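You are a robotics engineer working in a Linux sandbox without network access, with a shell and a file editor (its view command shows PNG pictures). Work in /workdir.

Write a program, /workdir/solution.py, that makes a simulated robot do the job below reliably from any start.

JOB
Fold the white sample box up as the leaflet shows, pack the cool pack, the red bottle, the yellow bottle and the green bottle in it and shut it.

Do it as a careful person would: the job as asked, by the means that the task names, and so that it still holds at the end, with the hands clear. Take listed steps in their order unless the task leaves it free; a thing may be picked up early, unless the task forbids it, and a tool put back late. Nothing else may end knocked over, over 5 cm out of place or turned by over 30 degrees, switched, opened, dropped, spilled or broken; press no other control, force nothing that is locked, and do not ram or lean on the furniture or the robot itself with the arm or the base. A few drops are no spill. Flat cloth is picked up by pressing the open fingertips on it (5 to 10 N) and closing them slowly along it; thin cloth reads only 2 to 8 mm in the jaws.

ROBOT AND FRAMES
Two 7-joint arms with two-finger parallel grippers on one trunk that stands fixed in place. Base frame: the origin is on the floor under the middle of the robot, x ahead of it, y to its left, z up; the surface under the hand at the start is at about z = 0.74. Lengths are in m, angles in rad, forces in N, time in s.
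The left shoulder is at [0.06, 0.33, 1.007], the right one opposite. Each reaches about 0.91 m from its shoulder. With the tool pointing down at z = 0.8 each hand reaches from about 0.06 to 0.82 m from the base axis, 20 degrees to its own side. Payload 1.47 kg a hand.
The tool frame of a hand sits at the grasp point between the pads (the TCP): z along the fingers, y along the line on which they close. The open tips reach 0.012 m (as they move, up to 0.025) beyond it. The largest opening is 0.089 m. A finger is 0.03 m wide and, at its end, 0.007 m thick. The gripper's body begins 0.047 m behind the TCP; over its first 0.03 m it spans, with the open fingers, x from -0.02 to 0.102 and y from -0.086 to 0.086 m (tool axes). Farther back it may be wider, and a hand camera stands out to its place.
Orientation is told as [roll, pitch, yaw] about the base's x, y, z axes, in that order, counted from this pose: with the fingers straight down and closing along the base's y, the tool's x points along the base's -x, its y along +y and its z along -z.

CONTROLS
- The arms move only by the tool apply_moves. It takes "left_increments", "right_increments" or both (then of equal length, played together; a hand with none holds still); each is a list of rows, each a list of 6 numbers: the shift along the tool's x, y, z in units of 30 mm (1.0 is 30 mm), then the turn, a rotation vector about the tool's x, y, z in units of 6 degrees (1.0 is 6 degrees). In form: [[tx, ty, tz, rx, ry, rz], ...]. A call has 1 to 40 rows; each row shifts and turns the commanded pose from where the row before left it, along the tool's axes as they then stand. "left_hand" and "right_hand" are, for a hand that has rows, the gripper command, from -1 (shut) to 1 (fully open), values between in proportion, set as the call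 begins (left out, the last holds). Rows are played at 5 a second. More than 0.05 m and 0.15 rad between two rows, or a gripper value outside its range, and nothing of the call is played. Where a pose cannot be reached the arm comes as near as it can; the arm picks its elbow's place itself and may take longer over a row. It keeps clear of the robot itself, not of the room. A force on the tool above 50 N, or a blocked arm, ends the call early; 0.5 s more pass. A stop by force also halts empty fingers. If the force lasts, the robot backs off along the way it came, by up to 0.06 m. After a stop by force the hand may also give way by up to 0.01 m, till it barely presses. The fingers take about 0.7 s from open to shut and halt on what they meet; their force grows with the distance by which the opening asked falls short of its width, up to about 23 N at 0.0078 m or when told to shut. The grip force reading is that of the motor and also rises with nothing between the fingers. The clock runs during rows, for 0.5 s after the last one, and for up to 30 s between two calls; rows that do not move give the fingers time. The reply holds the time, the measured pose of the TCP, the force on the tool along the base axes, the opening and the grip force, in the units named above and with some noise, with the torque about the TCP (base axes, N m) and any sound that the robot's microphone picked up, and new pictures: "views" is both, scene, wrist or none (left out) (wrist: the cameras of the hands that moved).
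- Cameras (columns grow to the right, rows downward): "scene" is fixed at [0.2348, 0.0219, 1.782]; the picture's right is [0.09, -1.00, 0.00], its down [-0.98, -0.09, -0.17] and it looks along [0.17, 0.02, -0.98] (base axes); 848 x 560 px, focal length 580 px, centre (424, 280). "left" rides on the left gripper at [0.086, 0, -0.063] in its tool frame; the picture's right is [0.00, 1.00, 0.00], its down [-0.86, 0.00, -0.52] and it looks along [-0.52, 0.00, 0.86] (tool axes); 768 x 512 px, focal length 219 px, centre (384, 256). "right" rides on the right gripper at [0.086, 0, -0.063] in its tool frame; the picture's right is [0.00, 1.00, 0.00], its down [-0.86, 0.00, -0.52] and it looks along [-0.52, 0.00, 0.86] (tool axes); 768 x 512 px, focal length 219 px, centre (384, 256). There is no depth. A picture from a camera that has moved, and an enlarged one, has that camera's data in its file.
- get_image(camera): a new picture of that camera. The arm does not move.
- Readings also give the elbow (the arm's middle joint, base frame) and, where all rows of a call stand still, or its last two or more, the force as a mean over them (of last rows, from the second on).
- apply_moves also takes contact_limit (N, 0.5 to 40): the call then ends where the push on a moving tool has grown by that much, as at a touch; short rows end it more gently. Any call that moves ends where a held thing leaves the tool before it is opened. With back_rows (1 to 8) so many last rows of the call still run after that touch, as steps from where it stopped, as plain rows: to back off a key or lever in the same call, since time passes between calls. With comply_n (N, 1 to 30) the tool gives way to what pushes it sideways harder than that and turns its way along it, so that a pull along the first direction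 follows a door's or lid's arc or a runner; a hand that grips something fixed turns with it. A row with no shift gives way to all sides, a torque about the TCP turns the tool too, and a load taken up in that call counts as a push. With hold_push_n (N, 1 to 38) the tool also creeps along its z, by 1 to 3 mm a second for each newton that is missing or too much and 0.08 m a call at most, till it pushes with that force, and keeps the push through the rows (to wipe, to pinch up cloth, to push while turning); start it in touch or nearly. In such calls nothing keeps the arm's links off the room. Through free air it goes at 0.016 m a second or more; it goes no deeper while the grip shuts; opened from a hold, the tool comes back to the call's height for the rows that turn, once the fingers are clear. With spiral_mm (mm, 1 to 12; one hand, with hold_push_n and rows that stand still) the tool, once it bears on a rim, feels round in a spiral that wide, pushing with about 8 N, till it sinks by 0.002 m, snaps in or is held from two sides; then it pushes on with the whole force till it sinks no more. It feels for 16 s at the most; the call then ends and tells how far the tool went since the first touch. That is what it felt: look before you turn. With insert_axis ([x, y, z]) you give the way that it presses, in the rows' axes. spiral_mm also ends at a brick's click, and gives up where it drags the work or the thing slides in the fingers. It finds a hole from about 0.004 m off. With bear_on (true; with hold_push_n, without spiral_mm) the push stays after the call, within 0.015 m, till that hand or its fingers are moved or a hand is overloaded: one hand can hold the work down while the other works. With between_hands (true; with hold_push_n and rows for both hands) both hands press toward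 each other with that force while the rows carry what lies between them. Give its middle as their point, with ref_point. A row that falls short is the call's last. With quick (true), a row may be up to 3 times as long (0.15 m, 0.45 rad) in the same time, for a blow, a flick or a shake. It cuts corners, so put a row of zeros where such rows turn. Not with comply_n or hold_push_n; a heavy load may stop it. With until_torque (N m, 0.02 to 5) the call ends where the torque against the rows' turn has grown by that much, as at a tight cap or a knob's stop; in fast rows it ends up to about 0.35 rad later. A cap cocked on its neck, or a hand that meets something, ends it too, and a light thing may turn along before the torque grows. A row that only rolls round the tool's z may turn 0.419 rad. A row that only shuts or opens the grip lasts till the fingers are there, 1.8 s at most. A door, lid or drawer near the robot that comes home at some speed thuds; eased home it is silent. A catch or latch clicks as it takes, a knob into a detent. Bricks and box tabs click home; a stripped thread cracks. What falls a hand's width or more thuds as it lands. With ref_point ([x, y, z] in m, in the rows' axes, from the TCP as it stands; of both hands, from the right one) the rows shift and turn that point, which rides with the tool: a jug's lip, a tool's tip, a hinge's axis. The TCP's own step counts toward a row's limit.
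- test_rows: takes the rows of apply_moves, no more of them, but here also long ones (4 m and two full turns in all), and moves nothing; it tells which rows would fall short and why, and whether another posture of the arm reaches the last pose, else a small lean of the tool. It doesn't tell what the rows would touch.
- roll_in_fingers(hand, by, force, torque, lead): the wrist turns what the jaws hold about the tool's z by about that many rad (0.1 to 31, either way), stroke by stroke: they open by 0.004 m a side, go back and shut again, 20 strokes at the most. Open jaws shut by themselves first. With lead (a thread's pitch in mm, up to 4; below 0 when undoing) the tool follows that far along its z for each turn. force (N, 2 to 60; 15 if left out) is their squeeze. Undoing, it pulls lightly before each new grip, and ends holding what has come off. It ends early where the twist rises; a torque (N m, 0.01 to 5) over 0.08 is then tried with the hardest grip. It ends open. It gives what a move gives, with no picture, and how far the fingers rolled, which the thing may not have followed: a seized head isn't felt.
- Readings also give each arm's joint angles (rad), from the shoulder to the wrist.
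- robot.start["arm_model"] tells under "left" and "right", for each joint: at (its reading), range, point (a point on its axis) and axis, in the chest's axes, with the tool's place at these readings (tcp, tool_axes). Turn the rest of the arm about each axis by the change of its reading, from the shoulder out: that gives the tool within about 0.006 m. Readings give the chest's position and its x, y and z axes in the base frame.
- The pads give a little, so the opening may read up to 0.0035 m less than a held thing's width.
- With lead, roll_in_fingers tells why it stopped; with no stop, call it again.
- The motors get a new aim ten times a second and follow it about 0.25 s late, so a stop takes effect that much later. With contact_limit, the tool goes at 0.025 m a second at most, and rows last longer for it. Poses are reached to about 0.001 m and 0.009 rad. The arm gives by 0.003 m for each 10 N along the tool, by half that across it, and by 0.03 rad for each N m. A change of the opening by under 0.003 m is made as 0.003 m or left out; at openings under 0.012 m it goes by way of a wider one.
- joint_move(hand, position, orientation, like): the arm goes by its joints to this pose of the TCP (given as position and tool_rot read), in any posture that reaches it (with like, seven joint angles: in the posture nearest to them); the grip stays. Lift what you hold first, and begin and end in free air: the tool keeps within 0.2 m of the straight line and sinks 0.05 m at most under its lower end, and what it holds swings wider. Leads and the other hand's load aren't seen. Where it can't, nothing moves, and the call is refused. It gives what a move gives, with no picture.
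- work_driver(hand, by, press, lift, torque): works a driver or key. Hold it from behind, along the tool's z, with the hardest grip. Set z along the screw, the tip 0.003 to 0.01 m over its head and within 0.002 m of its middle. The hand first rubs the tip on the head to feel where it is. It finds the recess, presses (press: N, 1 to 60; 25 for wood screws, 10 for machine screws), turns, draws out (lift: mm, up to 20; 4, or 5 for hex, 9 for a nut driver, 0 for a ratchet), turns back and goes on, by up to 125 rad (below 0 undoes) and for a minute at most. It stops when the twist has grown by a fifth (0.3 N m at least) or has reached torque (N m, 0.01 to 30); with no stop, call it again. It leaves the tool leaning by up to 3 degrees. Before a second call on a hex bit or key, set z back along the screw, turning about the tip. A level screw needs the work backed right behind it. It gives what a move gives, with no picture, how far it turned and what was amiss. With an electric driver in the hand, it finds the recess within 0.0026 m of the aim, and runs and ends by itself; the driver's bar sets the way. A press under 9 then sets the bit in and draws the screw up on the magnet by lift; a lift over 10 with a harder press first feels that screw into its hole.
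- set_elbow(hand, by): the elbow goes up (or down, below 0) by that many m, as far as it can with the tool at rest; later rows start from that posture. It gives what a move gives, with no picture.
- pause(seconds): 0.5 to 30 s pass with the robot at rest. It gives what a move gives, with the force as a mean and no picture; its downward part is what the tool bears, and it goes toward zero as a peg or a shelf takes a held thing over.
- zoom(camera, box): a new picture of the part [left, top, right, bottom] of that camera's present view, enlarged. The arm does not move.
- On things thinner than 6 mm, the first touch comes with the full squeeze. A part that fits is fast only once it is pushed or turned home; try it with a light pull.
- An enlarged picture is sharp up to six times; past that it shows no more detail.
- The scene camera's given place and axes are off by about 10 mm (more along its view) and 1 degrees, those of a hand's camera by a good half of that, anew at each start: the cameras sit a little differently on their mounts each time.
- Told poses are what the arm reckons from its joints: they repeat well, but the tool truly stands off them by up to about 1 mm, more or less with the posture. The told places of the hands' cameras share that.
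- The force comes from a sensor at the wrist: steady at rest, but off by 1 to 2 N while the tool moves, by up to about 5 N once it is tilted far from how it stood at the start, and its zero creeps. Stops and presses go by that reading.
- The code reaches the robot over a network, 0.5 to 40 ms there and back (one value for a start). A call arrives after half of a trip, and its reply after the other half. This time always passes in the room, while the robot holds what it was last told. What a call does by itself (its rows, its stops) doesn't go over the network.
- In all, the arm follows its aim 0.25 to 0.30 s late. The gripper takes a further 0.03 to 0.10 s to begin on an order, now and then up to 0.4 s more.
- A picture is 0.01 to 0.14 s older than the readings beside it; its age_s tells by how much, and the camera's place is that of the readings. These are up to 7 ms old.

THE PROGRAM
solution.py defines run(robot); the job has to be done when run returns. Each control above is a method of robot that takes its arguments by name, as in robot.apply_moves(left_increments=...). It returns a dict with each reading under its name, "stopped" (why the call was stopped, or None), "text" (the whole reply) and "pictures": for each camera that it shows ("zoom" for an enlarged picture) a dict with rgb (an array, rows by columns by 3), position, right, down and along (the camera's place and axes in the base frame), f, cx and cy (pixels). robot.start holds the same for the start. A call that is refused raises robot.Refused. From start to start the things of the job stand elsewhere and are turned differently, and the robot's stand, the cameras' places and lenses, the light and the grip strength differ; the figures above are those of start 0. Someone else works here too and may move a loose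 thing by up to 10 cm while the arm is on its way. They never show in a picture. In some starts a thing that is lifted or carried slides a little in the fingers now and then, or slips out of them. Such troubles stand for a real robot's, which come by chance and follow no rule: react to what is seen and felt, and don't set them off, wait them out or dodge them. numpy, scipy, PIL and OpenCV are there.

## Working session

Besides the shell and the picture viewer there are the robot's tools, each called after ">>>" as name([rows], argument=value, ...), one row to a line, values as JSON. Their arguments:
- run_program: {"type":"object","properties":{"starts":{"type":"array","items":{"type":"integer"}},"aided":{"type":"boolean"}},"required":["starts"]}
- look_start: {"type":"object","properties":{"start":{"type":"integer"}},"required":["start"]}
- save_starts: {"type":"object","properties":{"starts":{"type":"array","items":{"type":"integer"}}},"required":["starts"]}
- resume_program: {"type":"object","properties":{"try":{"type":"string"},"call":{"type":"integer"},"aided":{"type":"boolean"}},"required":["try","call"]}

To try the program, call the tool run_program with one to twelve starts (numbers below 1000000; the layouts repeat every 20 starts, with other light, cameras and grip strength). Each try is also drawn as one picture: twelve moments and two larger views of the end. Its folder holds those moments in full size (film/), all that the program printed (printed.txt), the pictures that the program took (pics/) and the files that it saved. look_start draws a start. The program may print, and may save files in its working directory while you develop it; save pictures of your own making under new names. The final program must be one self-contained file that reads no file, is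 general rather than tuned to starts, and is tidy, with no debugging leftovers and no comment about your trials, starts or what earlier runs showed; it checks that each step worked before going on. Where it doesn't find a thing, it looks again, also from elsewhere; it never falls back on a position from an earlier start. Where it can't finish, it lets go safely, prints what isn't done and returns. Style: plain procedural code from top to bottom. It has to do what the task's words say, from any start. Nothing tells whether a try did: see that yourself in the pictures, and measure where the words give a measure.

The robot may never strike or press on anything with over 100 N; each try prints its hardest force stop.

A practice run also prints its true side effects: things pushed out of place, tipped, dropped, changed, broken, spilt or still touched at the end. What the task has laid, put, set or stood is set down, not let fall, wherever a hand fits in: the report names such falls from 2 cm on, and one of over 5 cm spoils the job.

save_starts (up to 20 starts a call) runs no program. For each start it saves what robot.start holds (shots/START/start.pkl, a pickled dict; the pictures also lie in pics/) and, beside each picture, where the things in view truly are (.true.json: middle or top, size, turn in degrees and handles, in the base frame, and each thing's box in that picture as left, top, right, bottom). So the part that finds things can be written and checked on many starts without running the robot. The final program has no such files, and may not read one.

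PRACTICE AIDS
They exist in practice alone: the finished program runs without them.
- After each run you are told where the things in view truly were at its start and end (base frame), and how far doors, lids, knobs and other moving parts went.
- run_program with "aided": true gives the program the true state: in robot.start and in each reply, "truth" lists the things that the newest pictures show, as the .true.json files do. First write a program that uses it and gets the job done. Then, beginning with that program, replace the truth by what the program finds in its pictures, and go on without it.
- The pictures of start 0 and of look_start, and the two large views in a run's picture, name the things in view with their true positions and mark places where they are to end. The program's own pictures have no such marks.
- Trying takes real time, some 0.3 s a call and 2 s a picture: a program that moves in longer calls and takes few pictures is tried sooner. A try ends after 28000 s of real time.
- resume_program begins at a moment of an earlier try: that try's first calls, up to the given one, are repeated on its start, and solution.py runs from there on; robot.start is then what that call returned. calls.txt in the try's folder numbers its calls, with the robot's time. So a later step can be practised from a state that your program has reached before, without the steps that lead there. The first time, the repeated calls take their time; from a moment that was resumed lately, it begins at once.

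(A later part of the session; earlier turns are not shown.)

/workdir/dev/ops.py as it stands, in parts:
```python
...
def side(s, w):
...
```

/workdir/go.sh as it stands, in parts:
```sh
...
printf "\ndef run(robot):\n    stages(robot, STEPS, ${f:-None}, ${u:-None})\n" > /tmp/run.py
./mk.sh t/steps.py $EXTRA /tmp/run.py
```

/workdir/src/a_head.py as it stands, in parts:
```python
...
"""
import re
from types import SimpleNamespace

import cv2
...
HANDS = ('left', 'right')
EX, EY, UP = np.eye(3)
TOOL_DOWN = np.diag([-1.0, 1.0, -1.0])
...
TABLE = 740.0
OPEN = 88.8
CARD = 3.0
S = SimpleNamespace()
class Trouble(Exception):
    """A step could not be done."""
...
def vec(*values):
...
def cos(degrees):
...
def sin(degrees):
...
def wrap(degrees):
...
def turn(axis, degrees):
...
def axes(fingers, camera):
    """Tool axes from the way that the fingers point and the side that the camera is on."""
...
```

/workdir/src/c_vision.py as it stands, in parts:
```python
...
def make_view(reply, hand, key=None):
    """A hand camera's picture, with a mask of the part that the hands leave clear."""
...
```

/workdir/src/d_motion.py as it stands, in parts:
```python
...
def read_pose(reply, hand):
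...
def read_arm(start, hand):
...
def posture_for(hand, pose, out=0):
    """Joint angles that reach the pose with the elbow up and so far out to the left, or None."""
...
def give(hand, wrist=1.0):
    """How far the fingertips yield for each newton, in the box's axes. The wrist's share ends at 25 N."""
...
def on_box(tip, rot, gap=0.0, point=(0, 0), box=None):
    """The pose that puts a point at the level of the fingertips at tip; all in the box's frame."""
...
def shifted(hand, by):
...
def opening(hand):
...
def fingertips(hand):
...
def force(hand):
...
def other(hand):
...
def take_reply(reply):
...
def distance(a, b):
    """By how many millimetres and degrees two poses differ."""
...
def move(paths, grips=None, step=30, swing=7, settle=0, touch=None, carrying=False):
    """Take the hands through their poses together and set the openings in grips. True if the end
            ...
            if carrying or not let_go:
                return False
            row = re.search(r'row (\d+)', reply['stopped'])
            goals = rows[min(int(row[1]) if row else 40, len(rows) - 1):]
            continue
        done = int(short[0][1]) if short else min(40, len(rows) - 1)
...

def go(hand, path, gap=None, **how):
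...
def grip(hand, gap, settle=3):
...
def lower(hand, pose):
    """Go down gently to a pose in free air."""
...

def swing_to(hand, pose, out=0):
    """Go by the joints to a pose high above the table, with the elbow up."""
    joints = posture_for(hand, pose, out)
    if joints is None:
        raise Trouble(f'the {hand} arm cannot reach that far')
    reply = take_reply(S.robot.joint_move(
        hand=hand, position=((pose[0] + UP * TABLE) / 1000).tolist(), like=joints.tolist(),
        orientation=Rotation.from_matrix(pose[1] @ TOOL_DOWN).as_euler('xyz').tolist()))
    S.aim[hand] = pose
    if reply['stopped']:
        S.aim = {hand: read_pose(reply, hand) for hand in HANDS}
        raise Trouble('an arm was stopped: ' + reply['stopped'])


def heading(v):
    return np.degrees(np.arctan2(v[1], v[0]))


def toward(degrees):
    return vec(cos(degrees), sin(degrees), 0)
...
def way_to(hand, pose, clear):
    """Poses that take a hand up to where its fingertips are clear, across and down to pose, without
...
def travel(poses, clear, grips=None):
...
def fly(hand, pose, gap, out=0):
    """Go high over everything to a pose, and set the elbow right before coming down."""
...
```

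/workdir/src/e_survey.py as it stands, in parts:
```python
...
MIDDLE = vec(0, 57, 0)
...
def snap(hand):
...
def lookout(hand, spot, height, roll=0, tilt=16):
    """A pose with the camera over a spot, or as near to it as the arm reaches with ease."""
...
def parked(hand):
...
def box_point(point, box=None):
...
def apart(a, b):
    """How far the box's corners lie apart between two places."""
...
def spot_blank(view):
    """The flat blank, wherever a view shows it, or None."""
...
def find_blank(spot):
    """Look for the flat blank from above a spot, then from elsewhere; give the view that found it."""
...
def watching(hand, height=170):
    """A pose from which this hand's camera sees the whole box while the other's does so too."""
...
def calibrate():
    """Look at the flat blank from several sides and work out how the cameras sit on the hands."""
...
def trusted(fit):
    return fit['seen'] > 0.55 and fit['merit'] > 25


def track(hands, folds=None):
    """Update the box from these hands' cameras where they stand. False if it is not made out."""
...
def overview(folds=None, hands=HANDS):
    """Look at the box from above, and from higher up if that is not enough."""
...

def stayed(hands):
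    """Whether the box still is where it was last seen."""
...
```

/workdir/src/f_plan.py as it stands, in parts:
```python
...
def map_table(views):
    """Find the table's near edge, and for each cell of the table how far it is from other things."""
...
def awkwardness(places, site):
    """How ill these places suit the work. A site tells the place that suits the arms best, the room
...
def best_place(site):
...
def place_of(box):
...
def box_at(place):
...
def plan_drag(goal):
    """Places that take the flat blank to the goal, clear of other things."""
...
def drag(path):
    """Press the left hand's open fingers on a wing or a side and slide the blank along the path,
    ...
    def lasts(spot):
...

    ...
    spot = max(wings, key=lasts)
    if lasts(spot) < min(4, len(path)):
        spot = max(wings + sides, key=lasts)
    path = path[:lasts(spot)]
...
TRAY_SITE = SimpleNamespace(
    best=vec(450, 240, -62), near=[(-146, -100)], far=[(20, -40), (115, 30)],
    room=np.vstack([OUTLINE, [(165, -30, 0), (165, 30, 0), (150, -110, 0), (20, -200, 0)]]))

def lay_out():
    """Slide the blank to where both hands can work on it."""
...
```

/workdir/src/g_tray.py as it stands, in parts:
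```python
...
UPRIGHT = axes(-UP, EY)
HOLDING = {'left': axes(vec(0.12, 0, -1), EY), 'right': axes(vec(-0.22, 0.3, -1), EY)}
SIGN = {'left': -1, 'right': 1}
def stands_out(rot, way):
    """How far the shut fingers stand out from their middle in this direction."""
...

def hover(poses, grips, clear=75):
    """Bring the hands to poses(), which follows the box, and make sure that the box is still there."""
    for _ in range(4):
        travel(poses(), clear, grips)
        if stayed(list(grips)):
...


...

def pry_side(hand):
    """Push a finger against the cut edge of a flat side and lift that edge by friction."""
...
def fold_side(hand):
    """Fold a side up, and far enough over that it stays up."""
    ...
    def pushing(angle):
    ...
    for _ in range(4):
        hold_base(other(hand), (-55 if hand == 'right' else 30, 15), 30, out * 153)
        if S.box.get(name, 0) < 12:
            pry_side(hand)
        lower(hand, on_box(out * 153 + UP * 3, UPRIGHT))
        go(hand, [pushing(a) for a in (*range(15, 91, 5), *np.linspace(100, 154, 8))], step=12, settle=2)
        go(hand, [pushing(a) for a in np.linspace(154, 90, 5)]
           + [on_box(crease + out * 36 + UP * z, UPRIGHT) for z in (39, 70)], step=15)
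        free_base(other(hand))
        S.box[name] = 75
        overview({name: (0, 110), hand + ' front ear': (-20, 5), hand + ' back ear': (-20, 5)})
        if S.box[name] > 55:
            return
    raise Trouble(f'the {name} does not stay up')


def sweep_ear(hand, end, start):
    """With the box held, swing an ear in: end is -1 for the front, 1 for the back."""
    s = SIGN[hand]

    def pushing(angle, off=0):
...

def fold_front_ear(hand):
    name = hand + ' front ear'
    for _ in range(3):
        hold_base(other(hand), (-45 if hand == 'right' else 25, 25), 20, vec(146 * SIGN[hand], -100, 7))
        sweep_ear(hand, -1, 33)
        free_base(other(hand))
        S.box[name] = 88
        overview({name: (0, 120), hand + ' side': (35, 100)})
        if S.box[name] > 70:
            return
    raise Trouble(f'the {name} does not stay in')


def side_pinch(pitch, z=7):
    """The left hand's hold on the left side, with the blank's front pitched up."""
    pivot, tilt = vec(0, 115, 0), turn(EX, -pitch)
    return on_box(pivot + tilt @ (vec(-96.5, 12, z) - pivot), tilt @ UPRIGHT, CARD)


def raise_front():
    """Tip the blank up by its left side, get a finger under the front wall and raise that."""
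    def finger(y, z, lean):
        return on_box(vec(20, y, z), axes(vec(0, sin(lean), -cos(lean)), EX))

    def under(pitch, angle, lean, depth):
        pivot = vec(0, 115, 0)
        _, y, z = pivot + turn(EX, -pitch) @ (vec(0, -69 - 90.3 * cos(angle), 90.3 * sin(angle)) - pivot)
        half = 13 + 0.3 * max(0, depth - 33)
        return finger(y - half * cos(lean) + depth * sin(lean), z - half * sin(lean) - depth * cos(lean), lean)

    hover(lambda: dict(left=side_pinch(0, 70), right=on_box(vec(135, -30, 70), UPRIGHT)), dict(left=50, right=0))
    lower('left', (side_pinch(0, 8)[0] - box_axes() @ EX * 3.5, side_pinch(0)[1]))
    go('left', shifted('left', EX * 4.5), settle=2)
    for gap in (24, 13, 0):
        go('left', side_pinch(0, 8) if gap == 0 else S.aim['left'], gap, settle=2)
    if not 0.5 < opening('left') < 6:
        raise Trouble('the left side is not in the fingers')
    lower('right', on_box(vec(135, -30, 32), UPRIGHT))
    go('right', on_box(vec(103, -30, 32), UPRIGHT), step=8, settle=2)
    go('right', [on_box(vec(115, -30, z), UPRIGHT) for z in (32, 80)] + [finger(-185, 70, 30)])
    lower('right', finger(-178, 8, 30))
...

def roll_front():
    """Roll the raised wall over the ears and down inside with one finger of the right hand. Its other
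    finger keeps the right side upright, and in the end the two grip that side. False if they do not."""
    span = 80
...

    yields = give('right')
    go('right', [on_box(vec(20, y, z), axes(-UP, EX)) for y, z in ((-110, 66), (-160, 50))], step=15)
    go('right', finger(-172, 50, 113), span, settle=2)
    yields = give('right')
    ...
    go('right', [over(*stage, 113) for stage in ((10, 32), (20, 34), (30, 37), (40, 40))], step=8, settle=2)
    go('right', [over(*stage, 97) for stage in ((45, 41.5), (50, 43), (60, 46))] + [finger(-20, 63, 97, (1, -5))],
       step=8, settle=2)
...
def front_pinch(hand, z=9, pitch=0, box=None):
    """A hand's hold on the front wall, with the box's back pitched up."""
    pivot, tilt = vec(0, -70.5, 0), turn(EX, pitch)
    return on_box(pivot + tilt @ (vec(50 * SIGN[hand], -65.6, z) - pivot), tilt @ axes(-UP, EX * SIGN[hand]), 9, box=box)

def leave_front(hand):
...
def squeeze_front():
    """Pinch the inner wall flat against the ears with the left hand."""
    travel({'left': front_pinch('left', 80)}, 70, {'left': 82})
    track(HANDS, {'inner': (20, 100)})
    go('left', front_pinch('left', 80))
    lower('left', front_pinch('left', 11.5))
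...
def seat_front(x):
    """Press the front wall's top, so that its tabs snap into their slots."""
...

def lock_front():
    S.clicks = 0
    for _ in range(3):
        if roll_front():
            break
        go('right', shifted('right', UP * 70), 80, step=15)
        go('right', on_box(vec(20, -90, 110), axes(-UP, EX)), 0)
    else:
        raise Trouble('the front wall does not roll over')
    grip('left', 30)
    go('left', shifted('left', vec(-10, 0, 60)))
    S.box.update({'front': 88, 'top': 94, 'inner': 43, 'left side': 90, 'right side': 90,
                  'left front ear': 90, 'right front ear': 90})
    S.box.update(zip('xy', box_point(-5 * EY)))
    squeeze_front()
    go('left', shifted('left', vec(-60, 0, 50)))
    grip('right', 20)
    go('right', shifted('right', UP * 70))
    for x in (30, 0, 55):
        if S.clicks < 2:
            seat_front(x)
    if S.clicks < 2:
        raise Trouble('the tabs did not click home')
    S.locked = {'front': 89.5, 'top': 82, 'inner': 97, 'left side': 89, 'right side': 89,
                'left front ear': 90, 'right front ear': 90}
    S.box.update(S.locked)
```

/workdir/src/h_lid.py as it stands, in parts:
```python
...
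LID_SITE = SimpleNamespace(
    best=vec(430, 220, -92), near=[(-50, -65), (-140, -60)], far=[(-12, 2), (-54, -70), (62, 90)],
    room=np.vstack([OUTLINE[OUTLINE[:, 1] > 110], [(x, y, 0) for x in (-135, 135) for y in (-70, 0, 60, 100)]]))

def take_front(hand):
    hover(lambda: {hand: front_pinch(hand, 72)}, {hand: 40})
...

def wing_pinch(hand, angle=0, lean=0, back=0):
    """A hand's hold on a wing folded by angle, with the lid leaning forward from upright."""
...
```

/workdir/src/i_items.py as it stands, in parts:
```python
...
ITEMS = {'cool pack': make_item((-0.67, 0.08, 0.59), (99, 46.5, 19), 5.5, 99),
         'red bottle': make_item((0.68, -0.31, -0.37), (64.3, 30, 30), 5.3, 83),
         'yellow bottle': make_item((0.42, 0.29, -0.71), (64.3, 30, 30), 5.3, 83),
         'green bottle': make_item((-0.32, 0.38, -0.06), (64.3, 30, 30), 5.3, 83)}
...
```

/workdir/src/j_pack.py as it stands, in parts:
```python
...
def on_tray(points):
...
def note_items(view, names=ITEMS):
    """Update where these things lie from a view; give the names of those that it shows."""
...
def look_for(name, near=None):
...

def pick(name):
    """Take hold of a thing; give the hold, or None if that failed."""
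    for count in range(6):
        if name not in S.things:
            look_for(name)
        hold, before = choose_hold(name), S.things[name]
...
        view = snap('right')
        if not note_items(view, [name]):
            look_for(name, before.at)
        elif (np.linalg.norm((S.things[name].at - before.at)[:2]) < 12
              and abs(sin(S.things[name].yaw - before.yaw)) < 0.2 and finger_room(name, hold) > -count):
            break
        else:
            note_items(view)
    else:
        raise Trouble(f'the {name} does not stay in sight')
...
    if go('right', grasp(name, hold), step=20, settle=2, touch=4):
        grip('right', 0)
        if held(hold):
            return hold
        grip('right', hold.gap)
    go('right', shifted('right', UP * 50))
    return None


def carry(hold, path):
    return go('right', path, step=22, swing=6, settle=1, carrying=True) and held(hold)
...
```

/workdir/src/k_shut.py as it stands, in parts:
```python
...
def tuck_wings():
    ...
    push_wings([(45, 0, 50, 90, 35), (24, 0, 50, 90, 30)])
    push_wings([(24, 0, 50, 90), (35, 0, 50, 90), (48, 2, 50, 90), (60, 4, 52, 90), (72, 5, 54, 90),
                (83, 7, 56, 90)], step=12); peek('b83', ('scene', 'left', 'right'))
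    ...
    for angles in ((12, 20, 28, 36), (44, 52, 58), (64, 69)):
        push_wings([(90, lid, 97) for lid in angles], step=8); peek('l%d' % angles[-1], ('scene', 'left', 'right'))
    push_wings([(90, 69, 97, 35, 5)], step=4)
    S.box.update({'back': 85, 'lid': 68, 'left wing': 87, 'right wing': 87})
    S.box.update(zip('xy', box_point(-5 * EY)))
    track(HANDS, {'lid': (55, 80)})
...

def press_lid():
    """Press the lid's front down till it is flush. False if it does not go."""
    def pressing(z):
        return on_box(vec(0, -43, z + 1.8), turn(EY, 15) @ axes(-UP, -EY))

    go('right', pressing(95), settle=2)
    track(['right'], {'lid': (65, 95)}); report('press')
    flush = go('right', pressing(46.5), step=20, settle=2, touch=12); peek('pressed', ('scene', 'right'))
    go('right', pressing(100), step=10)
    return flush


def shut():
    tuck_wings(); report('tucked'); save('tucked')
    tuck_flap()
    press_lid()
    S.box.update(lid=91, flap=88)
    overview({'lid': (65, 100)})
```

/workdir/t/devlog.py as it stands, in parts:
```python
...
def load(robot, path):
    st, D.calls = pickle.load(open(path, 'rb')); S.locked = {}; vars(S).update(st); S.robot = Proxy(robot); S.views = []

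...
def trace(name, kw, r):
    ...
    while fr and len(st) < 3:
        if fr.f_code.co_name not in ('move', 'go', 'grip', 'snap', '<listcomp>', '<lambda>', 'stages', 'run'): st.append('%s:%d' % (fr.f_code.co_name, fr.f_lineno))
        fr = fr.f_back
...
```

```bash
cd /workdir && cp -r src /tmp/src_067 && cat > t/ed.py <<'E'
def sub(f, a, b, n=1):
    s = open('src/'+f).read(); assert s.count(a) >= 1, (f, a); open('src/'+f, 'w').write(s.replace(a, b) if n == 0 else s.replace(a, b, n))
def block(f, a, b, new):
    s = open('src/'+f).read(); i = s.index(a); j = s.index(b, i) if b else len(s); open('src/'+f, 'w').write(s[:i]+new+s[j:])
E
python3 - <<'E'
exec(open('t/ed.py').read())
block('d_motion.py', 'def swing_to', 'def heading', '''def swing_to(hand, pose, out=0):
    """Go by the joints to a pose high above the table, with the elbow up; by rows where that cannot be."""
    joints = posture_for(hand, pose, out)
    try:
        reply = joints is not None and take_reply(S.robot.joint_move(
            hand=hand, position=((pose[0] + UP * TABLE) / 1000).tolist(), like=joints.tolist(),
            orientation=Rotation.from_matrix(pose[1] @ TOOL_DOWN).as_euler('xyz').tolist()))
    except S.robot.Refused:
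        reply = None
    if not reply:
        travel({hand: pose}, 150)
    elif reply['stopped']:
        S.aim = {hand: read_pose(reply, hand) for hand in HANDS}
        raise Trouble('an arm was stopped: ' + reply['stopped'])
    else:
        S.aim[hand] = pose


''')
open('src/d_motion.py', 'a').write('''

def let_go():
    """Set down what is carried, loosen the fingers and draw both hands back and up."""
    if S.load and opening('right') > 20:
        position, rot = S.aim['right']
        go('right', (vec(*position[:2], 0), rot), step=20, touch=3, carrying=True)
    S.load = False
    for hand in HANDS:
        if opening(hand) > 0.5:
            grip(hand, min(OPEN, opening(hand) + 10))
    paths = {}
    for hand, (position, rot) in S.aim.items():
        back = position - 50 * rot[:, 2] * (position[2] < 220)
        paths[hand] = [(back, rot), (vec(*back[:2], max(back[2], 150)), rot)]
    move(paths, step=15)


def work(step, look, done, tries=4):
    """Do a step and look at what came of it, till it is done. After a mishap, let go first."""
    reason = 'the card does not stay as it was put'
    for _ in range(tries):
        try:
            step()
        except Trouble as trouble:
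            reason = str(trouble)
            let_go()
        look()
        if done():
            return
    raise Trouble(reason)
''')
sub('e_survey.py', "return fit['seen'] > 0.55 and fit['merit'] > 25", "return fit['seen'] > 0.55 and fit['merit'] > 25 or fit['merit'] > 110")
block('e_survey.py', 'def stayed', None, '''def check_place(hands):
    """Update the box from where these hands stand, and end the step if it has been moved.
    False if it is not made out."""
    before, seen = S.box, track(hands)
    if apart(before, S.box) > 15:
        raise Trouble('the box has been moved')
    return seen


def hover(poses, grips, clear=75):
    """Bring the hands to poses(), which follows the box, and make sure that the box is still there."""
    travel(poses(), clear, grips)
    before = S.box
    if not check_place(list(grips)):
        overview(hands=list(grips))
    elif apart(before, S.box) < 4:
        return
    travel(poses(), clear, grips)
    check_place(list(grips))


''')
sub('f_plan.py', """    if lasts(spot) < min(4, len(path)):
""", """    if lasts(spot) < min(4, len(path)) and S.box.get('right side', 0) < 5:
""")
block('f_plan.py', 'def lay_out', None, '''def well_placed(site, slack):
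    now, best = awkwardness(np.array([place_of(S.box), best_place(site)]), site)
    return now < best + slack


def place_blank(look, slack):
    """Slide the blank to where both hands can work on it, unless it lies well enough."""
    for count in range(8):
        if well_placed(TRAY_SITE, slack + 0.5 * count):
            return
        travel({'right': parked('right')}, 150)
        drag(plan_drag(best_place(TRAY_SITE)))
        look()
    raise Trouble('the blank could not be slid into place')


def lay_out():
    """Find the blank and what lies around it, slide it into place and set the cameras right by it."""
    def look():
        return find_blank(box_point(MIDDLE) if S.box else S.aim['left'][0])

    swing_to('right', parked('right'))
    swing_to('left', lookout('left', S.aim['left'][0], 320))
    grip('right', 0, 0)
    S.box = spot_blank(S.views[0])
    views = [look(), snap('right')]
    travel({'right': lookout('right', vec(560, -60), 340)}, 200)
    views.append(snap('right'))
    travel({'right': parked('right')}, 200)
    travel({'left': lookout('left', vec(640, 330), 340)}, 200)
    map_table(S.views + views + [snap('left')])
    work(lambda: place_blank(look, 0.8), look, lambda: well_placed(TRAY_SITE, 5))
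    calibrate()


''')

block('g_tray.py', 'def hover(', 'def pry_side', '''def bear_down(hand, rest, load):
    """Correct a pressing hand's aim till it pushes straight down with this load."""
    for _ in range(5):
        miss = force(hand) - rest - UP * load
        if np.linalg.norm(miss) < 3.5:
            return
        go(hand, shifted(hand, give(hand, 0.4 if load > 25 else 1) @ miss), settle=2)


def hold_base(hand, spot, load, worker_tip):
    """Press the base down with one hand, the other waiting above worker_tip."""
    rot = HOLDING[hand]
    tip = vec(*spot, CARD + 0.4 + 0.9 * stands_out(rot, UP))
    place_blank(overview, 6)
    hover(lambda: {hand: on_box(tip + UP * 60, rot), other(hand): on_box(worker_tip + UP * 65, UPRIGHT)},
          dict(left=0, right=0))
    lower(hand, on_box(tip + UP * 8, rot))
    rest = force(hand)
    go(hand, [on_box(tip, rot), on_box(tip - give(hand) @ UP * min(load, 25), rot)], step=4, settle=2)
    bear_down(hand, rest, load)
    S.eased = on_box(tip + UP, rot)
    check_place(HANDS)


def free_base(hand):
    go(hand, S.eased, step=6)
    go(hand, shifted(hand, UP * 70))


''')
block('g_tray.py', '''    for _ in range(4):
        hold_base(other(hand), (-55''', 'def sweep_ear', '''    hold_base(other(hand), (-55 if hand == 'right' else 30, 15), 30, out * 153)
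    if S.box.get(name, 0) < 12:
        pry_side(hand)
    lower(hand, on_box(out * 153 + UP * 3, UPRIGHT))
    go(hand, [pushing(a) for a in (*range(15, 91, 5), *np.linspace(100, 154, 8))], step=12, settle=2)
    go(hand, [pushing(a) for a in np.linspace(154, 90, 5)]
       + [on_box(crease + out * 36 + UP * z, UPRIGHT) for z in (39, 70)], step=15)
    free_base(other(hand))
    S.box[name] = 75


def fold_sides():
    for hand in ('right', 'left'):
        folds = {hand + ' side': (0, 110), hand + ' front ear': (-20, 5), hand + ' back ear': (-20, 5)}
        work(lambda: fold_side(hand), lambda: overview(folds), lambda: S.box[hand + ' side'] > 55)


''')
block('g_tray.py', 'def fold_front_ear(', 'def roll_front', '''def fold_front_ear(hand):
    hold_base(other(hand), (-45 if hand == 'right' else 25, 25), 20, vec(146 * SIGN[hand], -100, 7))
    sweep_ear(hand, -1, 33)
    free_base(other(hand))
    S.box[hand + ' front ear'] = 88


def fold_front_ears():
    for hand in HANDS:
        folds = {hand + ' front ear': (0, 120), hand + ' side': (35, 100)}
        work(lambda: fold_front_ear(hand), lambda: overview(folds), lambda: S.box[hand + ' front ear'] > 62)


def side_pinch(pitch=0, x=0, z=0):
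    """The left hand's hold on the left side, with the blank's front pitched up."""
    pivot, tilt = vec(0, 115, 0), turn(EX, -pitch)
    return on_box(pivot + tilt @ (vec(x - 96.5, 12, z + 5) - pivot), tilt @ UPRIGHT, CARD)


def take_side():
    """Set the left side upright with the left hand and pinch it. Give the force reading from before."""
    hover(lambda: dict(left=side_pinch(z=65), right=on_box(vec(135, -30, 70), UPRIGHT)), dict(left=50, right=0))
    lower('left', side_pinch(x=-3.5, z=1))
    rest = force('left')
    go('left', side_pinch(x=1, z=1), settle=2)
    for gap in (24, 13):
        grip('left', gap, 2)
    go('left', side_pinch(z=0.5), 0, settle=2)
    if not 0.5 < opening('left') < 6:
        raise Trouble('the left side is not in the fingers')
    S.box['left side'] = 90
    return rest


def press_side(rest):
    """Press the blank down by the pinched side, hard enough that it does not turn when it is pushed."""
    go('left', shifted('left', -give('left') @ UP * 22), step=3, settle=2)
    bear_down('left', rest * UP + force('left') * (1, 1, 0), 28)


def raise_front(rest):
    """Tip the blank up by its left side, get a finger under the front wall and raise that."""
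    def finger(y, z, lean=0):
        return on_box(vec(20, y, z), axes(vec(0, sin(lean), -cos(lean)), EX))

    def under(pitch, angle, lean, depth):
        pivot = vec(0, 115, 0)
        _, y, z = pivot + turn(EX, -pitch) @ (vec(0, -69 - 90.3 * cos(angle), 90.3 * sin(angle)) - pivot)
        half = 13 + 0.3 * max(0, depth - 33)
        return finger(y - half * cos(lean) + depth * sin(lean), z - half * sin(lean) - depth * cos(lean), lean)

    lower('right', on_box(vec(135, -30, 32), UPRIGHT))
    go('right', on_box(vec(103, -30, 32), UPRIGHT), step=8, settle=2)
    go('right', [on_box(vec(115, -30, z), UPRIGHT) for z in (32, 80)] + [finger(-185, 70, 30)])
    lower('right', finger(-178, 8, 30))
    go('left', side_pinch(11), step=6, swing=3, settle=2)
    go('right', under(11, 0, 30, 43), step=8, settle=2)
    pitches = (9.5, 8, 6.5, 5, 3.5, 2, 0)
    move(dict(left=[side_pinch(p) for p in pitches],
              right=[under(p, 35 * (1 - p / 11), 30, 43) for p in pitches]), step=5, settle=2)
    press_side(rest)
    go('right', [under(0, *stage) for stage in ((42, 25, 40), (50, 18, 34), (58, 10, 28), (66, 0, 20),
                                                (74, 0, 18), (82, 0, 18))] + [finger(-77.5, 75)],
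       step=8, swing=4.5, settle=2)
    S.box.update({'front': 87, 'top': 6, 'inner': 5, 'right side': 75})
    if not track(HANDS, {'front': (0, 95)}) or S.box['front'] < 70:
        raise Trouble('the front wall did not come up')
    go('right', [finger(-110, 66), finger(-160, 50)], step=15)


''')
sub('g_tray.py', "and in the end the two grip that side. False if they do not.", "and in the end the two grip that side.")
block('g_tray.py', """    yields = give('right')
    go('right', [on_box(vec(20, y, z), axes(-UP, EX)) for y, z in ((-110, 66)""", "    go('right', [over(*stage, 97)", """    yields, creased = give('right'), S.box['top'] > 25
    go('right', way_to('right', finger(-172, 50, 113), 0), span, settle=2)
    yields = give('right')
    go('right', [finger(-85.5 - 90.3 * cos(a), min(90.3 * sin(a) - 17, 46 if creased else 90), 113)
                 for a in range(40, 91, 10)], step=10, settle=2)
    stages = ((42, 14), (42, 27), (42, 40)) if creased else ((10, 32), (20, 34), (30, 37), (40, 40))
    go('right', [over(*stage, 113) for stage in stages], step=8, settle=2)
""")
sub('g_tray.py', "go('right', way_to('right', finger(-172, 50, 113), 0), span, settle=2)", "go('right', finger(-172, 50, 113), span, settle=2)")
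sub('g_tray.py', """            return False
    go('right', on_box(vec(96.5, -26, 8), UPRIGHT, CARD), 0, step=2, settle=4)
    return 0.5 < opening('right') < 8
""", """            raise Trouble('the inner wall does not go down inside')
    go('right', on_box(vec(96.5, -26, 8), UPRIGHT, CARD), 0, step=2, settle=4)
    if not 0.5 < opening('right') < 8:
        raise Trouble('the right side is not in the fingers')
    S.box.update({'front': 88, 'top': 94, 'inner': 43, 'right side': 90, 'left front ear': 90, 'right front ear': 90})
    S.box.update(zip('xy', box_point(-5 * EY)))
""")
sub('g_tray.py', """    return on_box(pivot + tilt @ (vec(50 * SIGN[hand], -65.6, z) - pivot), tilt @ axes(-UP, EX * SIGN[hand]), 9, box=box)""",
 """    tip = pivot + tilt @ (vec(50 * SIGN[hand], -65.6, z) - pivot)
    return on_box(tip, tilt @ axes(-UP, EX * SIGN[hand]), 9, box=box)""")
sub('g_tray.py', """    track(HANDS, {'inner': (20, 100)})
""", """    if track(HANDS, {'front': (35, 95), 'inner': (0, 100)}) and S.box['front'] < 65:
        raise Trouble('the front wall sprang back')
""")
block('g_tray.py', 'def lock_front', None, '''def lock_front():
    place_blank(overview, 6)
    rest = take_side()
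    if S.box.get('front', 0) < 25:
        raise_front(rest)
    else:
        press_side(rest)
        travel({'right': on_box(vec(60, -172, 60), axes(-UP, vec(1, 1, 0)))}, 110)
    roll_front()
    grip('left', 30)
    go('left', shifted('left', vec(-10, 0, 60)))
    squeeze_front()
    go('left', shifted('left', vec(-60, 0, 50)))
    grip('right', 20)
    go('right', shifted('right', UP * 70))
    for x in (30, 0, 55):
        if S.clicks < 2:
            seat_front(x)
    if S.clicks < 2:
        raise Trouble('the tabs did not click home')


def fold_front():
    """Raise the front wall and roll it over till both its tabs have clicked."""
    def look():
        if S.clicks < 2:
            overview({'front': (0, 95), 'top': (0, 100), 'inner': (0, 105), 'left side': (55, 95),
                      'right side': (55, 95)})

    S.clicks = 0
    work(lock_front, look, lambda: S.clicks >= 2)
    S.locked = {'front': 89.5, 'top': 84, 'inner': 95, 'left side': 89, 'right side': 89,
                'left front ear': 90, 'right front ear': 90}
    S.box.update(S.locked)


''')

block('h_lid.py', 'def take_front', 'def wing_pinch', '''def take_front(hand, z=9):
    hover(lambda: {hand: front_pinch(hand, 72)}, {hand: 40})
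    go(hand, front_pinch(hand, 72))
    lower(hand, front_pinch(hand, z))
    grip(hand, 0)
    if not 6 < opening(hand) < 13:
        raise Trouble('the front wall is not in the fingers')


def stand_by(hand, box=None):
    travel({hand: on_box(vec(150 * SIGN[hand], 50, 100), UPRIGHT, box=box)}, 90, {hand: 0})


def place_tray():
    """Slide the tray by its front wall to where both hands reach the lid, unless it lies well enough."""
    if well_placed(LID_SITE, 5):
        return
    goal = best_place(LID_SITE)
    travel({'right': watching('right', 200)}, 90)
    take_front('left', 26)
    way = goal - place_of(S.box)
    move(dict(left=[front_pinch('left', 27, box=box_at(goal - share * way)) for share in np.linspace(0.8, 0, 5)],
              right=on_box(vec(150, 50, 200), UPRIGHT, box=box_at(goal))), step=12, swing=3.5, settle=2)
    S.box = box_at(goal)
    leave_front('left')
    overview()


def fold_back_ear(hand):
    """With the other hand on the front wall, swing a back ear in."""
    place_tray()
    stand_by(hand)
    take_front(other(hand))
    travel({hand: on_box(vec(135 * SIGN[hand], 85, 80), UPRIGHT)}, 80)
    check_place(HANDS)
    sweep_ear(hand, 1, 27)
    leave_front(other(hand))
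    S.box[hand + ' back ear'] = 88


def fold_back_ears():
    for hand in ('right', 'left'):
        name = hand + ' back ear'
        work(lambda: fold_back_ear(hand), lambda: overview({name: (0, 120)}), lambda: S.box[name] > 70)


''')
block('h_lid.py', 'def wing_pinch', None, '''def wing_pinch(hand, angle=0, back=0):
    """A hand's hold on a wing of the upright lid, folded by angle, or a pose so far back from that."""
    s = SIGN[hand]
    rot, fold = axes(vec(-s * sin(15), 0, -cos(15)), -s * EX), turn(UP, -s * angle)
    return on_box(vec(92 * s, 69, 130) + fold @ (21 * s * EX - back * rot[:, 2]), fold @ rot, CARD)


def flap_pinch(angle=0, back=0):
    """The left hand's hold on the flap of the upright lid."""
    rot, fold = axes(vec(sin(50), 0, -cos(50)), -UP), turn(EX, angle)
    return on_box(vec(0, 69, 172.8) + fold @ (vec(-60, 0, 19) - back * rot[:, 2]), fold @ rot, CARD)


def pinch_card(hand, pose, name):
    lower(hand, pose)
    grip(hand, 0)
    if not 0.5 < opening(hand) < 6:
        raise Trouble(f'the {name} is not in the fingers')


def raise_back():
    """Get a finger under the left wing, tipping the tray forward if the lid lies flat, and raise the
    back wall by the lid."""
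    def open_at(x, y, z):
        return on_box(vec(-x, y, z), axes(vec(sin(40), 0, -cos(40)), EX), OPEN)

    def under(angle, x=125):
        return open_at(x - 35 * (1 - cos(wing)), 24.6 + 140 * cos(angle),
                       max(11.5, 140 * sin(angle) - 9.6 - (138.5 - x) * 1.19))

    wing = S.box.get('left wing', 0)
    stand_by('left')
    take_front('right')
    travel({'left': open_at(160, 164.6, 80)}, 90, {'left': OPEN})
    lower('left', open_at(155, 164.6, 12))
    pitches = (11, 8, 5, 2, 0) if S.box.get('back', 0) < 15 else (0,) * 5
    go('right', front_pinch('right', pitch=pitches[0]), step=6, swing=3, settle=2)
    go('left', under(0), step=8, settle=2)
    move(dict(left=[under(a) for a in (15, 18, 21, 24)], right=[front_pinch('right', pitch=p) for p in pitches[1:]]),
         step=6, settle=2)
    go('right', shifted('right', -give('right') @ UP * 5))
    go('left', [under(35, 124), under(48, 121), under(60, 119), wing_pinch('left', wing)], step=12, swing=4, settle=2)
    pinch_card('left', wing_pinch('left', wing), 'left wing')
    S.box.update(back=84, lid=6)
    leave_front('right')


def crease(hand, hold, name, most, rest):
    """Fold what the hand holds well over, and ease it back to where it stays by itself."""
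    go(hand, [hold(angle) for angle in np.linspace(S.box.get(name, 0), most, 12)[1:]], swing=5.5, settle=2)
    go(hand, [hold(angle) for angle in np.linspace(most, rest, 5)[1:]], settle=2)
    S.box[name] = rest


def fold_wings_and_flap():
    """Stand the lid upright by its wings, fold these and the flap in, and let the lid lean back."""
    place_tray()
    raise_back()
    wing, flap = S.box.get('right wing', 0), S.box.get('flap', 0)
    go('right', [on_box(vec(150, -30, 190), UPRIGHT), wing_pinch('right', wing, 70)], 50)
    pinch_card('right', wing_pinch('right', wing), 'right wing')
    for hand in ('right', 'left'):
        crease(hand, lambda angle: wing_pinch(hand, angle), hand + ' wing', 105, 50)
    grip('left', 40, 1)
    go('left', [wing_pinch('left', 50, 90), flap_pinch(flap, 80)])
    pinch_card('left', flap_pinch(flap), 'flap')
    crease('left', flap_pinch, 'flap', 108, 55)
    grip('left', 30, 1)
    go('left', [flap_pinch(55, 80), on_box(vec(-140, -60, 150), axes(-UP, vec(-1, 0.3, 0)))])
    away = wing_pinch('right', 50, 90)
    take_front('left')
    grip('right', 50, 2)
    go('right', away, step=15)
    leave_front('left')
    S.box.update(back=41, lid=0)


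def fold_lid():
    parts = ('left wing', 'right wing', 'flap')
    folds = {'back': (0, 70), 'lid': (-10, 20), **{name: (0, 70) for name in parts}}
    work(fold_wings_and_flap, lambda: overview(folds), lambda: all(S.box[name] > 30 for name in ('back',) + parts))
''')

block('j_pack.py', 'def pick(', 'def carry', '''def pick(name):
    """Take hold of a thing, once it has been seen to lie still from close by, and give the hold."""
    for count in range(6):
        if name not in S.things:
            look_for(name)
        hold, before = choose_hold(name), S.things[name]
        fly('right', grasp(name, hold, 53), hold.gap)
        view = snap('right')
        if not note_items(view, [name]):
            look_for(name, before.at)
        elif (np.linalg.norm((S.things[name].at - before.at)[:2]) < 12
              and abs(sin(S.things[name].yaw - before.yaw)) < 0.2 and finger_room(name, hold) > -count):
            break
        else:
            note_items(view)
    else:
        raise Trouble(f'the {name} does not stay in sight')
    go('right', grasp(name, hold, 35), settle=2)
    if not go('right', grasp(name, hold), step=20, settle=2, touch=4):
        raise Trouble(f'the fingers do not get round the {name}')
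    grip('right', 0)
    if not held(hold):
        raise Trouble(f'the {name} is not in the fingers')
    S.load = True
    return hold


''')
block('j_pack.py', 'def carry', None, '''def carry(name, hold, path):
    if not (go('right', path, step=22, swing=6, settle=1, carrying=True) and held(hold)):
        S.things[name].at = S.aim['right'][0] * (1, 1, 0)
        raise Trouble(f'the {name} slipped out of the fingers')


def free_edge(name):
    """Things are packed from left to right: where the room for this one begins."""
    earlier = list(ITEMS)[:list(ITEMS).index(name)]
    return on_tray(footprint(earlier[-1]))[:, 0].max() + 4 if earlier else -77


def put(name, hold):
    """Carry the held thing low, lift it over the side wall with room for it to slide in the fingers,
    and set it down in its place."""
    half, edge = ITEMS[name].half[1], free_edge(name)
    x = min(edge + (0 if hold.by_ends or edge < -70 else 6), 84 - 2 * half) + half
    rot = holding(hold, -EX if hold.by_ends else EY)

    def over(x, height):
        return on_box(vec(x, 2, height + hold.low), rot, hold.width)

    position, taken = S.aim['right']
    stops = [over(135 + half, 48)] if on_tray(position)[0] > 135 + half else []
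    stops += [over(110 + half, 66), over(max(x, 70 - half), 66)] if on_tray(position)[0] > 96 else [over(x, 66)]
    stops.append(over(x, 50))
    carry(name, hold, (vec(*position[:2], max(position[2] + 20, stops[0][0][2])), taken))
    carry(name, hold, way_to('right', stops[0], 0)[1:3] + stops)
    before = S.box
    if track(['right']) and apart(before, S.box) < 8:
        S.box = before
    for x in (x, x + 6):
        carry(name, hold, way_to('right', over(x, 50), 45 if apart(before, S.box) < 8 else 70))
        go('right', over(x, CARD), step=20, settle=2, touch=3, carrying=True)
        if fingertips('right')[2] < CARD + hold.low + 17:
            break
    grip('right', hold.width + 6)
    S.load = False
    go('right', shifted('right', UP * 62), step=15)
    yaw = S.things[name].yaw + heading(S.aim['right'][1][:, 0]) - heading(taken[:, 0])
    S.things[name] = S.laid[name] = SimpleNamespace(at=box_point(vec(x, 2, CARD)), yaw=wrap(yaw))


def pack_item(name):
    place_tray()
    aside = on_box(vec(-230, 0, 170), axes(-UP, vec(-1, 1, 0)))
    if distance(S.aim['left'], aside)[0] > 30:
        fly('left', aside, 32, 110)
    put(name, pick(name))


def look_in(name):
    """Look into the box from above, and around it if this thing is not to be seen from there."""
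    travel({'right': on_box(vec(0, -60, 130), axes(vec(0, 0.2, -1), EY))}, 90, {'right': OPEN})
    if not track(['right']):
        overview(hands=['right'])
    if name not in note_items(snap('right')):
        look_for(name, S.things[name].at if name in S.things else None)


def packed(name, limit=86):
    """Whether a thing lies flat in the box, clear of the lid's wings and flap, and left of limit."""
    if name not in S.things:
        return False
    x, y, z = on_tray(footprint(name)).T
    return z.max() < 12 and -86 < x.min() and x.max() < min(limit, 86) and -55 < y.min() and y.max() < 66


def pack():
    """Pack the things in their order, then put right any that has shifted since."""
    for name in ITEMS:
        limit = free_edge(name) + 2 * ITEMS[name].half[1] + 14
        work(lambda: pack_item(name), lambda: look_in(name), lambda: packed(name, limit), 6)
    for name in ITEMS:
        if not packed(name):
            work(lambda: pack_item(name), lambda: look_in(name), lambda: packed(name))
''')

import re
s = open('src/k_shut.py').read(); s = re.sub(r"; (peek|report|save)\(.*", "", s); open('src/k_shut.py', 'w').write(s)
sub('k_shut.py', """        push_wings([(90, lid, 97) for lid in angles], step=8)
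""", """        push_wings([(90, lid, 97) for lid in angles], step=8)
        if any(force(hand)[2] - rest[hand][2] > 20 for hand in HANDS):
            raise Trouble('a wing has landed on a side')
""")
sub('k_shut.py', """    push_wings([(24, 0, 50, 90), (35""", """    rest = {hand: force(hand) for hand in HANDS}
    push_wings([(24, 0, 50, 90), (35""")
block('k_shut.py', 'def press_lid', None, '''def press_lid():
    """Press the lid's front down till it is flush."""
    def pressing(z):
        return on_box(vec(0, -43, z + 1.8), turn(EY, 15) @ axes(-UP, -EY))

    travel({'right': pressing(95)}, 90, {'right': 0})
    track(['right'], {'lid': (65, 95)})
    go('right', pressing(46.5), step=20, settle=2, touch=12)
    height = fingertips('right')[2]
    go('right', pressing(100), step=10)
    if height > 53:
        raise Trouble('the lid does not go down')
    S.box.update(back=87, lid=92, flap=87)


def close_lid():
    if S.box['lid'] < 50:
        place_tray()
        tuck_wings()
    if S.box['back'] + S.box['lid'] < 169:
        tuck_flap()
    press_lid()


def shut():
    work(close_lid, lambda: overview({'back': (30, 92), 'lid': (-5, 98)}), lambda: S.box['back'] + S.box['lid'] > 175)
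''')
open('src/y_main.py', 'w').write('''

# ---------------------------------------------------------------- the job

JOB = (('laying the blank out', lay_out),
       ('folding the sides up', fold_sides),
       ('folding the front ears in', fold_front_ears),
       ('raising the front wall and locking it', fold_front),
       ('folding the back ears in', fold_back_ears),
       ('raising the back wall and folding the wings and the flap in', fold_lid),
       ('packing the cool pack and the bottles', pack),
       ('shutting the box', shut))


def begin(robot):
    S.robot, S.last, S.clicks, S.load = robot, robot.start, 0, False
    S.box, S.locked, S.things, S.laid = None, {}, {}, {}
    S.mounts, S.mount_doubt = {(hand, k): 0.0 for hand in HANDS for k in range(6)}, 5
    S.arms = {hand: read_arm(robot.start, hand) for hand in HANDS}
    S.aim = {hand: read_pose(robot.start, hand) for hand in HANDS}
    S.views = [make_view(robot.start, hand) for hand in HANDS]


def run(robot):
    begin(robot)
    for count, (_, step) in enumerate(JOB):
        try:
            step()
        except (Trouble, robot.Refused) as trouble:
            print(f'Stopped, since {trouble}. Not done:', '; '.join(words for words, _ in JOB[count:]))
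            with suppress(Trouble, robot.Refused):
                let_go()
            return
    print('The box is folded, packed and shut.')
''')
sub('a_head.py', 'import re\n', 'import re\nfrom contextlib import suppress\n')
open('t/steps.py', 'w').write('''
STEPS = [('laid', lay_out), ('sides', fold_sides), ('fears', fold_front_ears), ('front', fold_front), ('ears', fold_back_ears), ('wings', fold_lid), ('packed', pack), ('shut', shut)]
D.peek = HANDS; D.show = ['back', 'lid', 'left wing', 'right wing', 'flap', 'left back ear', 'right back ear']
_work, _let_go = work, let_go
def work(step, look, done, tries=4):
    def done2():
        ok = done()
        if not ok: report('NOT DONE')
        return ok
    return _work(step, look, done2, tries)
def let_go():
    import sys
    print('[%d] TROUBLE' % D.calls, sys.exc_info()[1]); _let_go()
_look_in = look_in
def look_in(name): _look_in(name); report_item(name)
''')
E
sed -i "s/'<lambda>', 'stages', 'run')/'<lambda>', 'stages', 'run', 'work')/" t/devlog.py; sed -i 's/S.locked = {}; vars(S).update(st)/S.locked, S.load, S.things, S.laid = {}, False, {}, {}; vars(S).update(st)/' t/devlog.py
cat src/k_shut.py | sed -n 20,85p; grep -h 'shut box' runs/067_start*/log.txt | sed -E 's/front.*back/back/; s/ls.*//' ; grep -h 'push_wings' runs/067_start{2,9,7}/trace.txt | sed -E 's/push_wings[^|]*//; s/tip\[[^]]*\]//g' | cut -c1-90
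```

```text
def push_wings(stages, **how):
    move({hand: [wing_push(hand, *stage) for stage in stages] for hand in HANDS}, settle=2, **how)


def tuck_wings():
    """Bring the lid up and over with both hands, its wings pressed in so that they pass inside the sides."""
    def above():
        poses = {hand: wing_push(hand, 45, 0, 50, 90, 45) for hand in HANDS}
        return {hand: (position + UP * 60, rot) for hand, (position, rot) in poses.items()}

    hover(above, dict(left=32, right=32), 150)
    push_wings([(45, 0, 50, 90, 35), (24, 0, 50, 90, 30)])
    rest = {hand: force(hand) for hand in HANDS}
    push_wings([(24, 0, 50, 90), (35, 0, 50, 90), (48, 2, 50, 90), (60, 4, 52, 90), (72, 5, 54, 90),
                (83, 7, 56, 90)], step=12)
    push_wings([(84, 7, 65, 78), (85, 7, 75, 64), (86, 8, 86, 50), (87, 8, 97)], step=8, swing=4.5)
    for angles in ((12, 20, 28, 36), (44, 52, 58), (64, 69)):
        push_wings([(90, lid, 97) for lid in angles], step=8)
        if any(force(hand)[2] - rest[hand][2] > 20 for hand in HANDS):
            raise Trouble('a wing has landed on a side')
    push_wings([(90, 69, 97, 35, 5)], step=4)
    S.box.update({'back': 85, 'lid': 68, 'left wing': 87, 'right wing': 87})
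    S.box.update(zip('xy', box_point(-5 * EY)))
    track(HANDS, {'lid': (55, 80)})


def straddle(slope, back=0, up=0):
    """The left hand's open fingers astride the lid's crease: one behind the box, one on the lid."""
    gap, rot = 80, turn(EX, -slope - 7) @ axes(-UP, -EX)
    height = 44.5 + (1.5 - 1.5 * sin(slope) - gap * sin(7)) / cos(slope)
    return on_box(vec(0, 70.5 + back, height + up), rot, gap, (0, np.sign(rot[1, 1]) * gap / 2))


def tuck_flap():
    """With the left hand backing the box, press the flap in and the lid down till the flap is behind the wall."""
    def finger(tip):
        return on_box(tip + 12 * EX, turn(EY, 15) @ turn(EX, 15) @ axes(-UP, -EY), point=(-15, 0))

    def on_flap(slope, angle):
        return finger(lid_point(90, 90 - slope, 128.3 + 21.5 * cos(angle) + 1.5 * sin(angle),
                                21.5 * sin(angle) - 1.5 * cos(angle)) + 3.5 * EY)

    go('left', [shifted('left', vec(-10, 0, 40)), straddle(21, 15, 40)])
    go('left', straddle(21, 15, 12), 80, settle=2)
    go('left', [straddle(21, 15), straddle(21, 0.5)], step=4, settle=2)
    go('right', [shifted('right', vec(30, 0, 40)), on_box(vec(165, -70, 110), axes(-UP, vec(-1, 0.3, 0))),
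                 on_box(vec(130, -95, 110), axes(-UP, vec(-0.3, -1, 0))),
                 finger(vec(0, -95, 100))], 0, settle=1)
    track(HANDS, {'lid': (55, 80), 'flap': (45, 70)})
    lower('right', finger(vec(0, -92, 72)))
    move(dict(left=straddle(21, 0.5), right=[finger(vec(0, -78, 72))] + [on_flap(22, a) for a in (80, 92, 105)]),
         step=4, settle=2)
    for slopes in ((20, 18), (16, 14), (13, 11.5)):
        move(dict(left=[straddle(slope, 0.5, -2.5) for slope in slopes],
                  right=[on_flap(slope, 105) for slope in slopes]), step=4, settle=2)
    go('right', [finger(vec(0, -70, 52)), finger(vec(0, -80, 85))], step=10)
    go('left', [shifted('left', vec(*by)) for by in ((0, 4, 12), (0, 29, 62), (-200, 29, 130))])
    S.box.update(back=87, lid=80, flap=92)


def press_lid():
    """Press the lid's front down till it is flush."""
    def pressing(z):
        return on_box(vec(0, -43, z + 1.8), turn(EY, 15) @ axes(-UP, -EY))
[375] t713 shut box 406 222 -94.1 seen 0.77 err [0.2 0.3] -0.1 back 87/? lid 92/92 flap 88/? 
[386] t751 shut box 391 252 -92.0 seen 0.80 err [-0.1  0.8] -0.2 back 88/87 lid 92/92 flap 88/? 
[354] t681 shut box 414 224 -91.3 seen 0.78 err [-0.5  0.3] 0.0 back 88/87 lid 91/92 flap 88/87 
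[382] t711 shut box 387 255 -91.2 seen 0.74 err [ 0.3 -0.1] -0.0 back 87/87 lid 92/92 flap 88/? 
[390] t734 shut box 449 218 -92.2 seen 0.77 err [ 0.  -0.4] -0.2 back 88/? lid 90/92 flap 88/? 
[367] t711 shut box 411 251 -88.9 seen 0.71 err [-0.2  0.9] 0.2 back 88/87 lid 92/92 flap 88/87 
[389] t749 shut box 461 219 -92.3 seen 0.62 err [0.2 1.5] 0.7 back 88/? lid 90/92 flap 88/? 
[393] t756 shut box 405 242 -93.5 seen 0.71 err [-0.2  0.7] 0.5 back 88/? lid 92/92 flap 88/? 
[408] t768 shut box 340 223 -92.4 seen 0.63 err [0.5 0.5] 0.6 back 85/? lid 94/92 flap 88/? 
[375] t707 shut box 373 222 -93.1 seen 0.75 err [0.  0.2] -0.1 back 88/? lid 92/92 flap 88/? 
338 | L7  F[-0.1  0.3 -0.2] g32.4 | R7  F[-0.   0.4  0.1] g32.4
339 | L21  F[-1.1  0.6 -0.4] g32.4 | R21  F[0.8 0.3 0.1] g31.9
340 | L17  F[-4.8  0.   0.7] g32.4 | R17  F[5.2 0.8 1.5] g32.9
341 | L11  F[-4.1  0.2  0.3] g32.4 | R11  F[4.3 0.9 1.5] g31.9
342 | L8  F[-4.2 -0.1  0.3] g32.4 | R8  F[4.6 0.7 1.4] g31.9
343 | L5  F[-4.1 -0.1  0.9] g32.4 | R5  F[ 3.8 -0.2  1.4] g32.9
344 | L4  F[-1.2  0.1  0.1] g31.9 | R4  F[ 2.1 -0.8  1.4] g32.4
346 | L7  F[-1.5  0.2  0.1] g30.4 | R7  F[-0.1  0.3 -1.1] g31.6
347 | L21  F[-2.3  0.3  0.7] g30.4 | R21  F[ 0.6  0.4 -0.9] g32.0
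348 | L17  F[-7.4  0.3 -0.6] g32.0 | R17  F[ 5.2 -0.4 -0.2] g33.2
349 | L11  F[-6.3 -0.1  0.9] g31.2 | R11  F[4.1 0.1 0.9] g32.4
350 | L8  F[-5.1 -0.6  1.7] g31.2 | R8  F[ 3.6 -0.8  0. ] g32.4
351 | L5  F[-5.1 -0.2  1.2] g31.6 | R5  F[ 4.  -0.8  1.2] g33.6
352 | L4  F[-1.8 -0.1  1.7] g30.8 | R4  F[ 1.8 -0.5 -0.5] g32.4
379 | L7  F[-1.4 -0.5  0.2] g30.4 | R7  F[ 0.5 -0.2  0. ] g31.9
380 | L21  F[-2.3 -0.7 -0.1] g30.4 | R21  F[1.2 0.1 0.4] g31.7
381 | L17  F[-8.1 -0.6 -1. ] g31.7 | R17  F[ 7.1 -0.6  0.3] g32.8
382 | L11  F[-6.1 -2.5  2.2] g30.8 | R11  F[ 4.8 -0.1  2.2] g32.3
383 | L8  F[-5.4 -1.8  1.3] g30.8 | R8  F[ 4.8 -0.4  1.4] g32.3
384 | L5  F[-5.2 -1.2  1.4] g31.7 | R5  F[ 4.6 -1.   1.8] g33.2
385 | L4  F[-2.5 -1.5  1.8] g31.2 | R4  F[ 0.8 -0.4  0. ] g31.9
```

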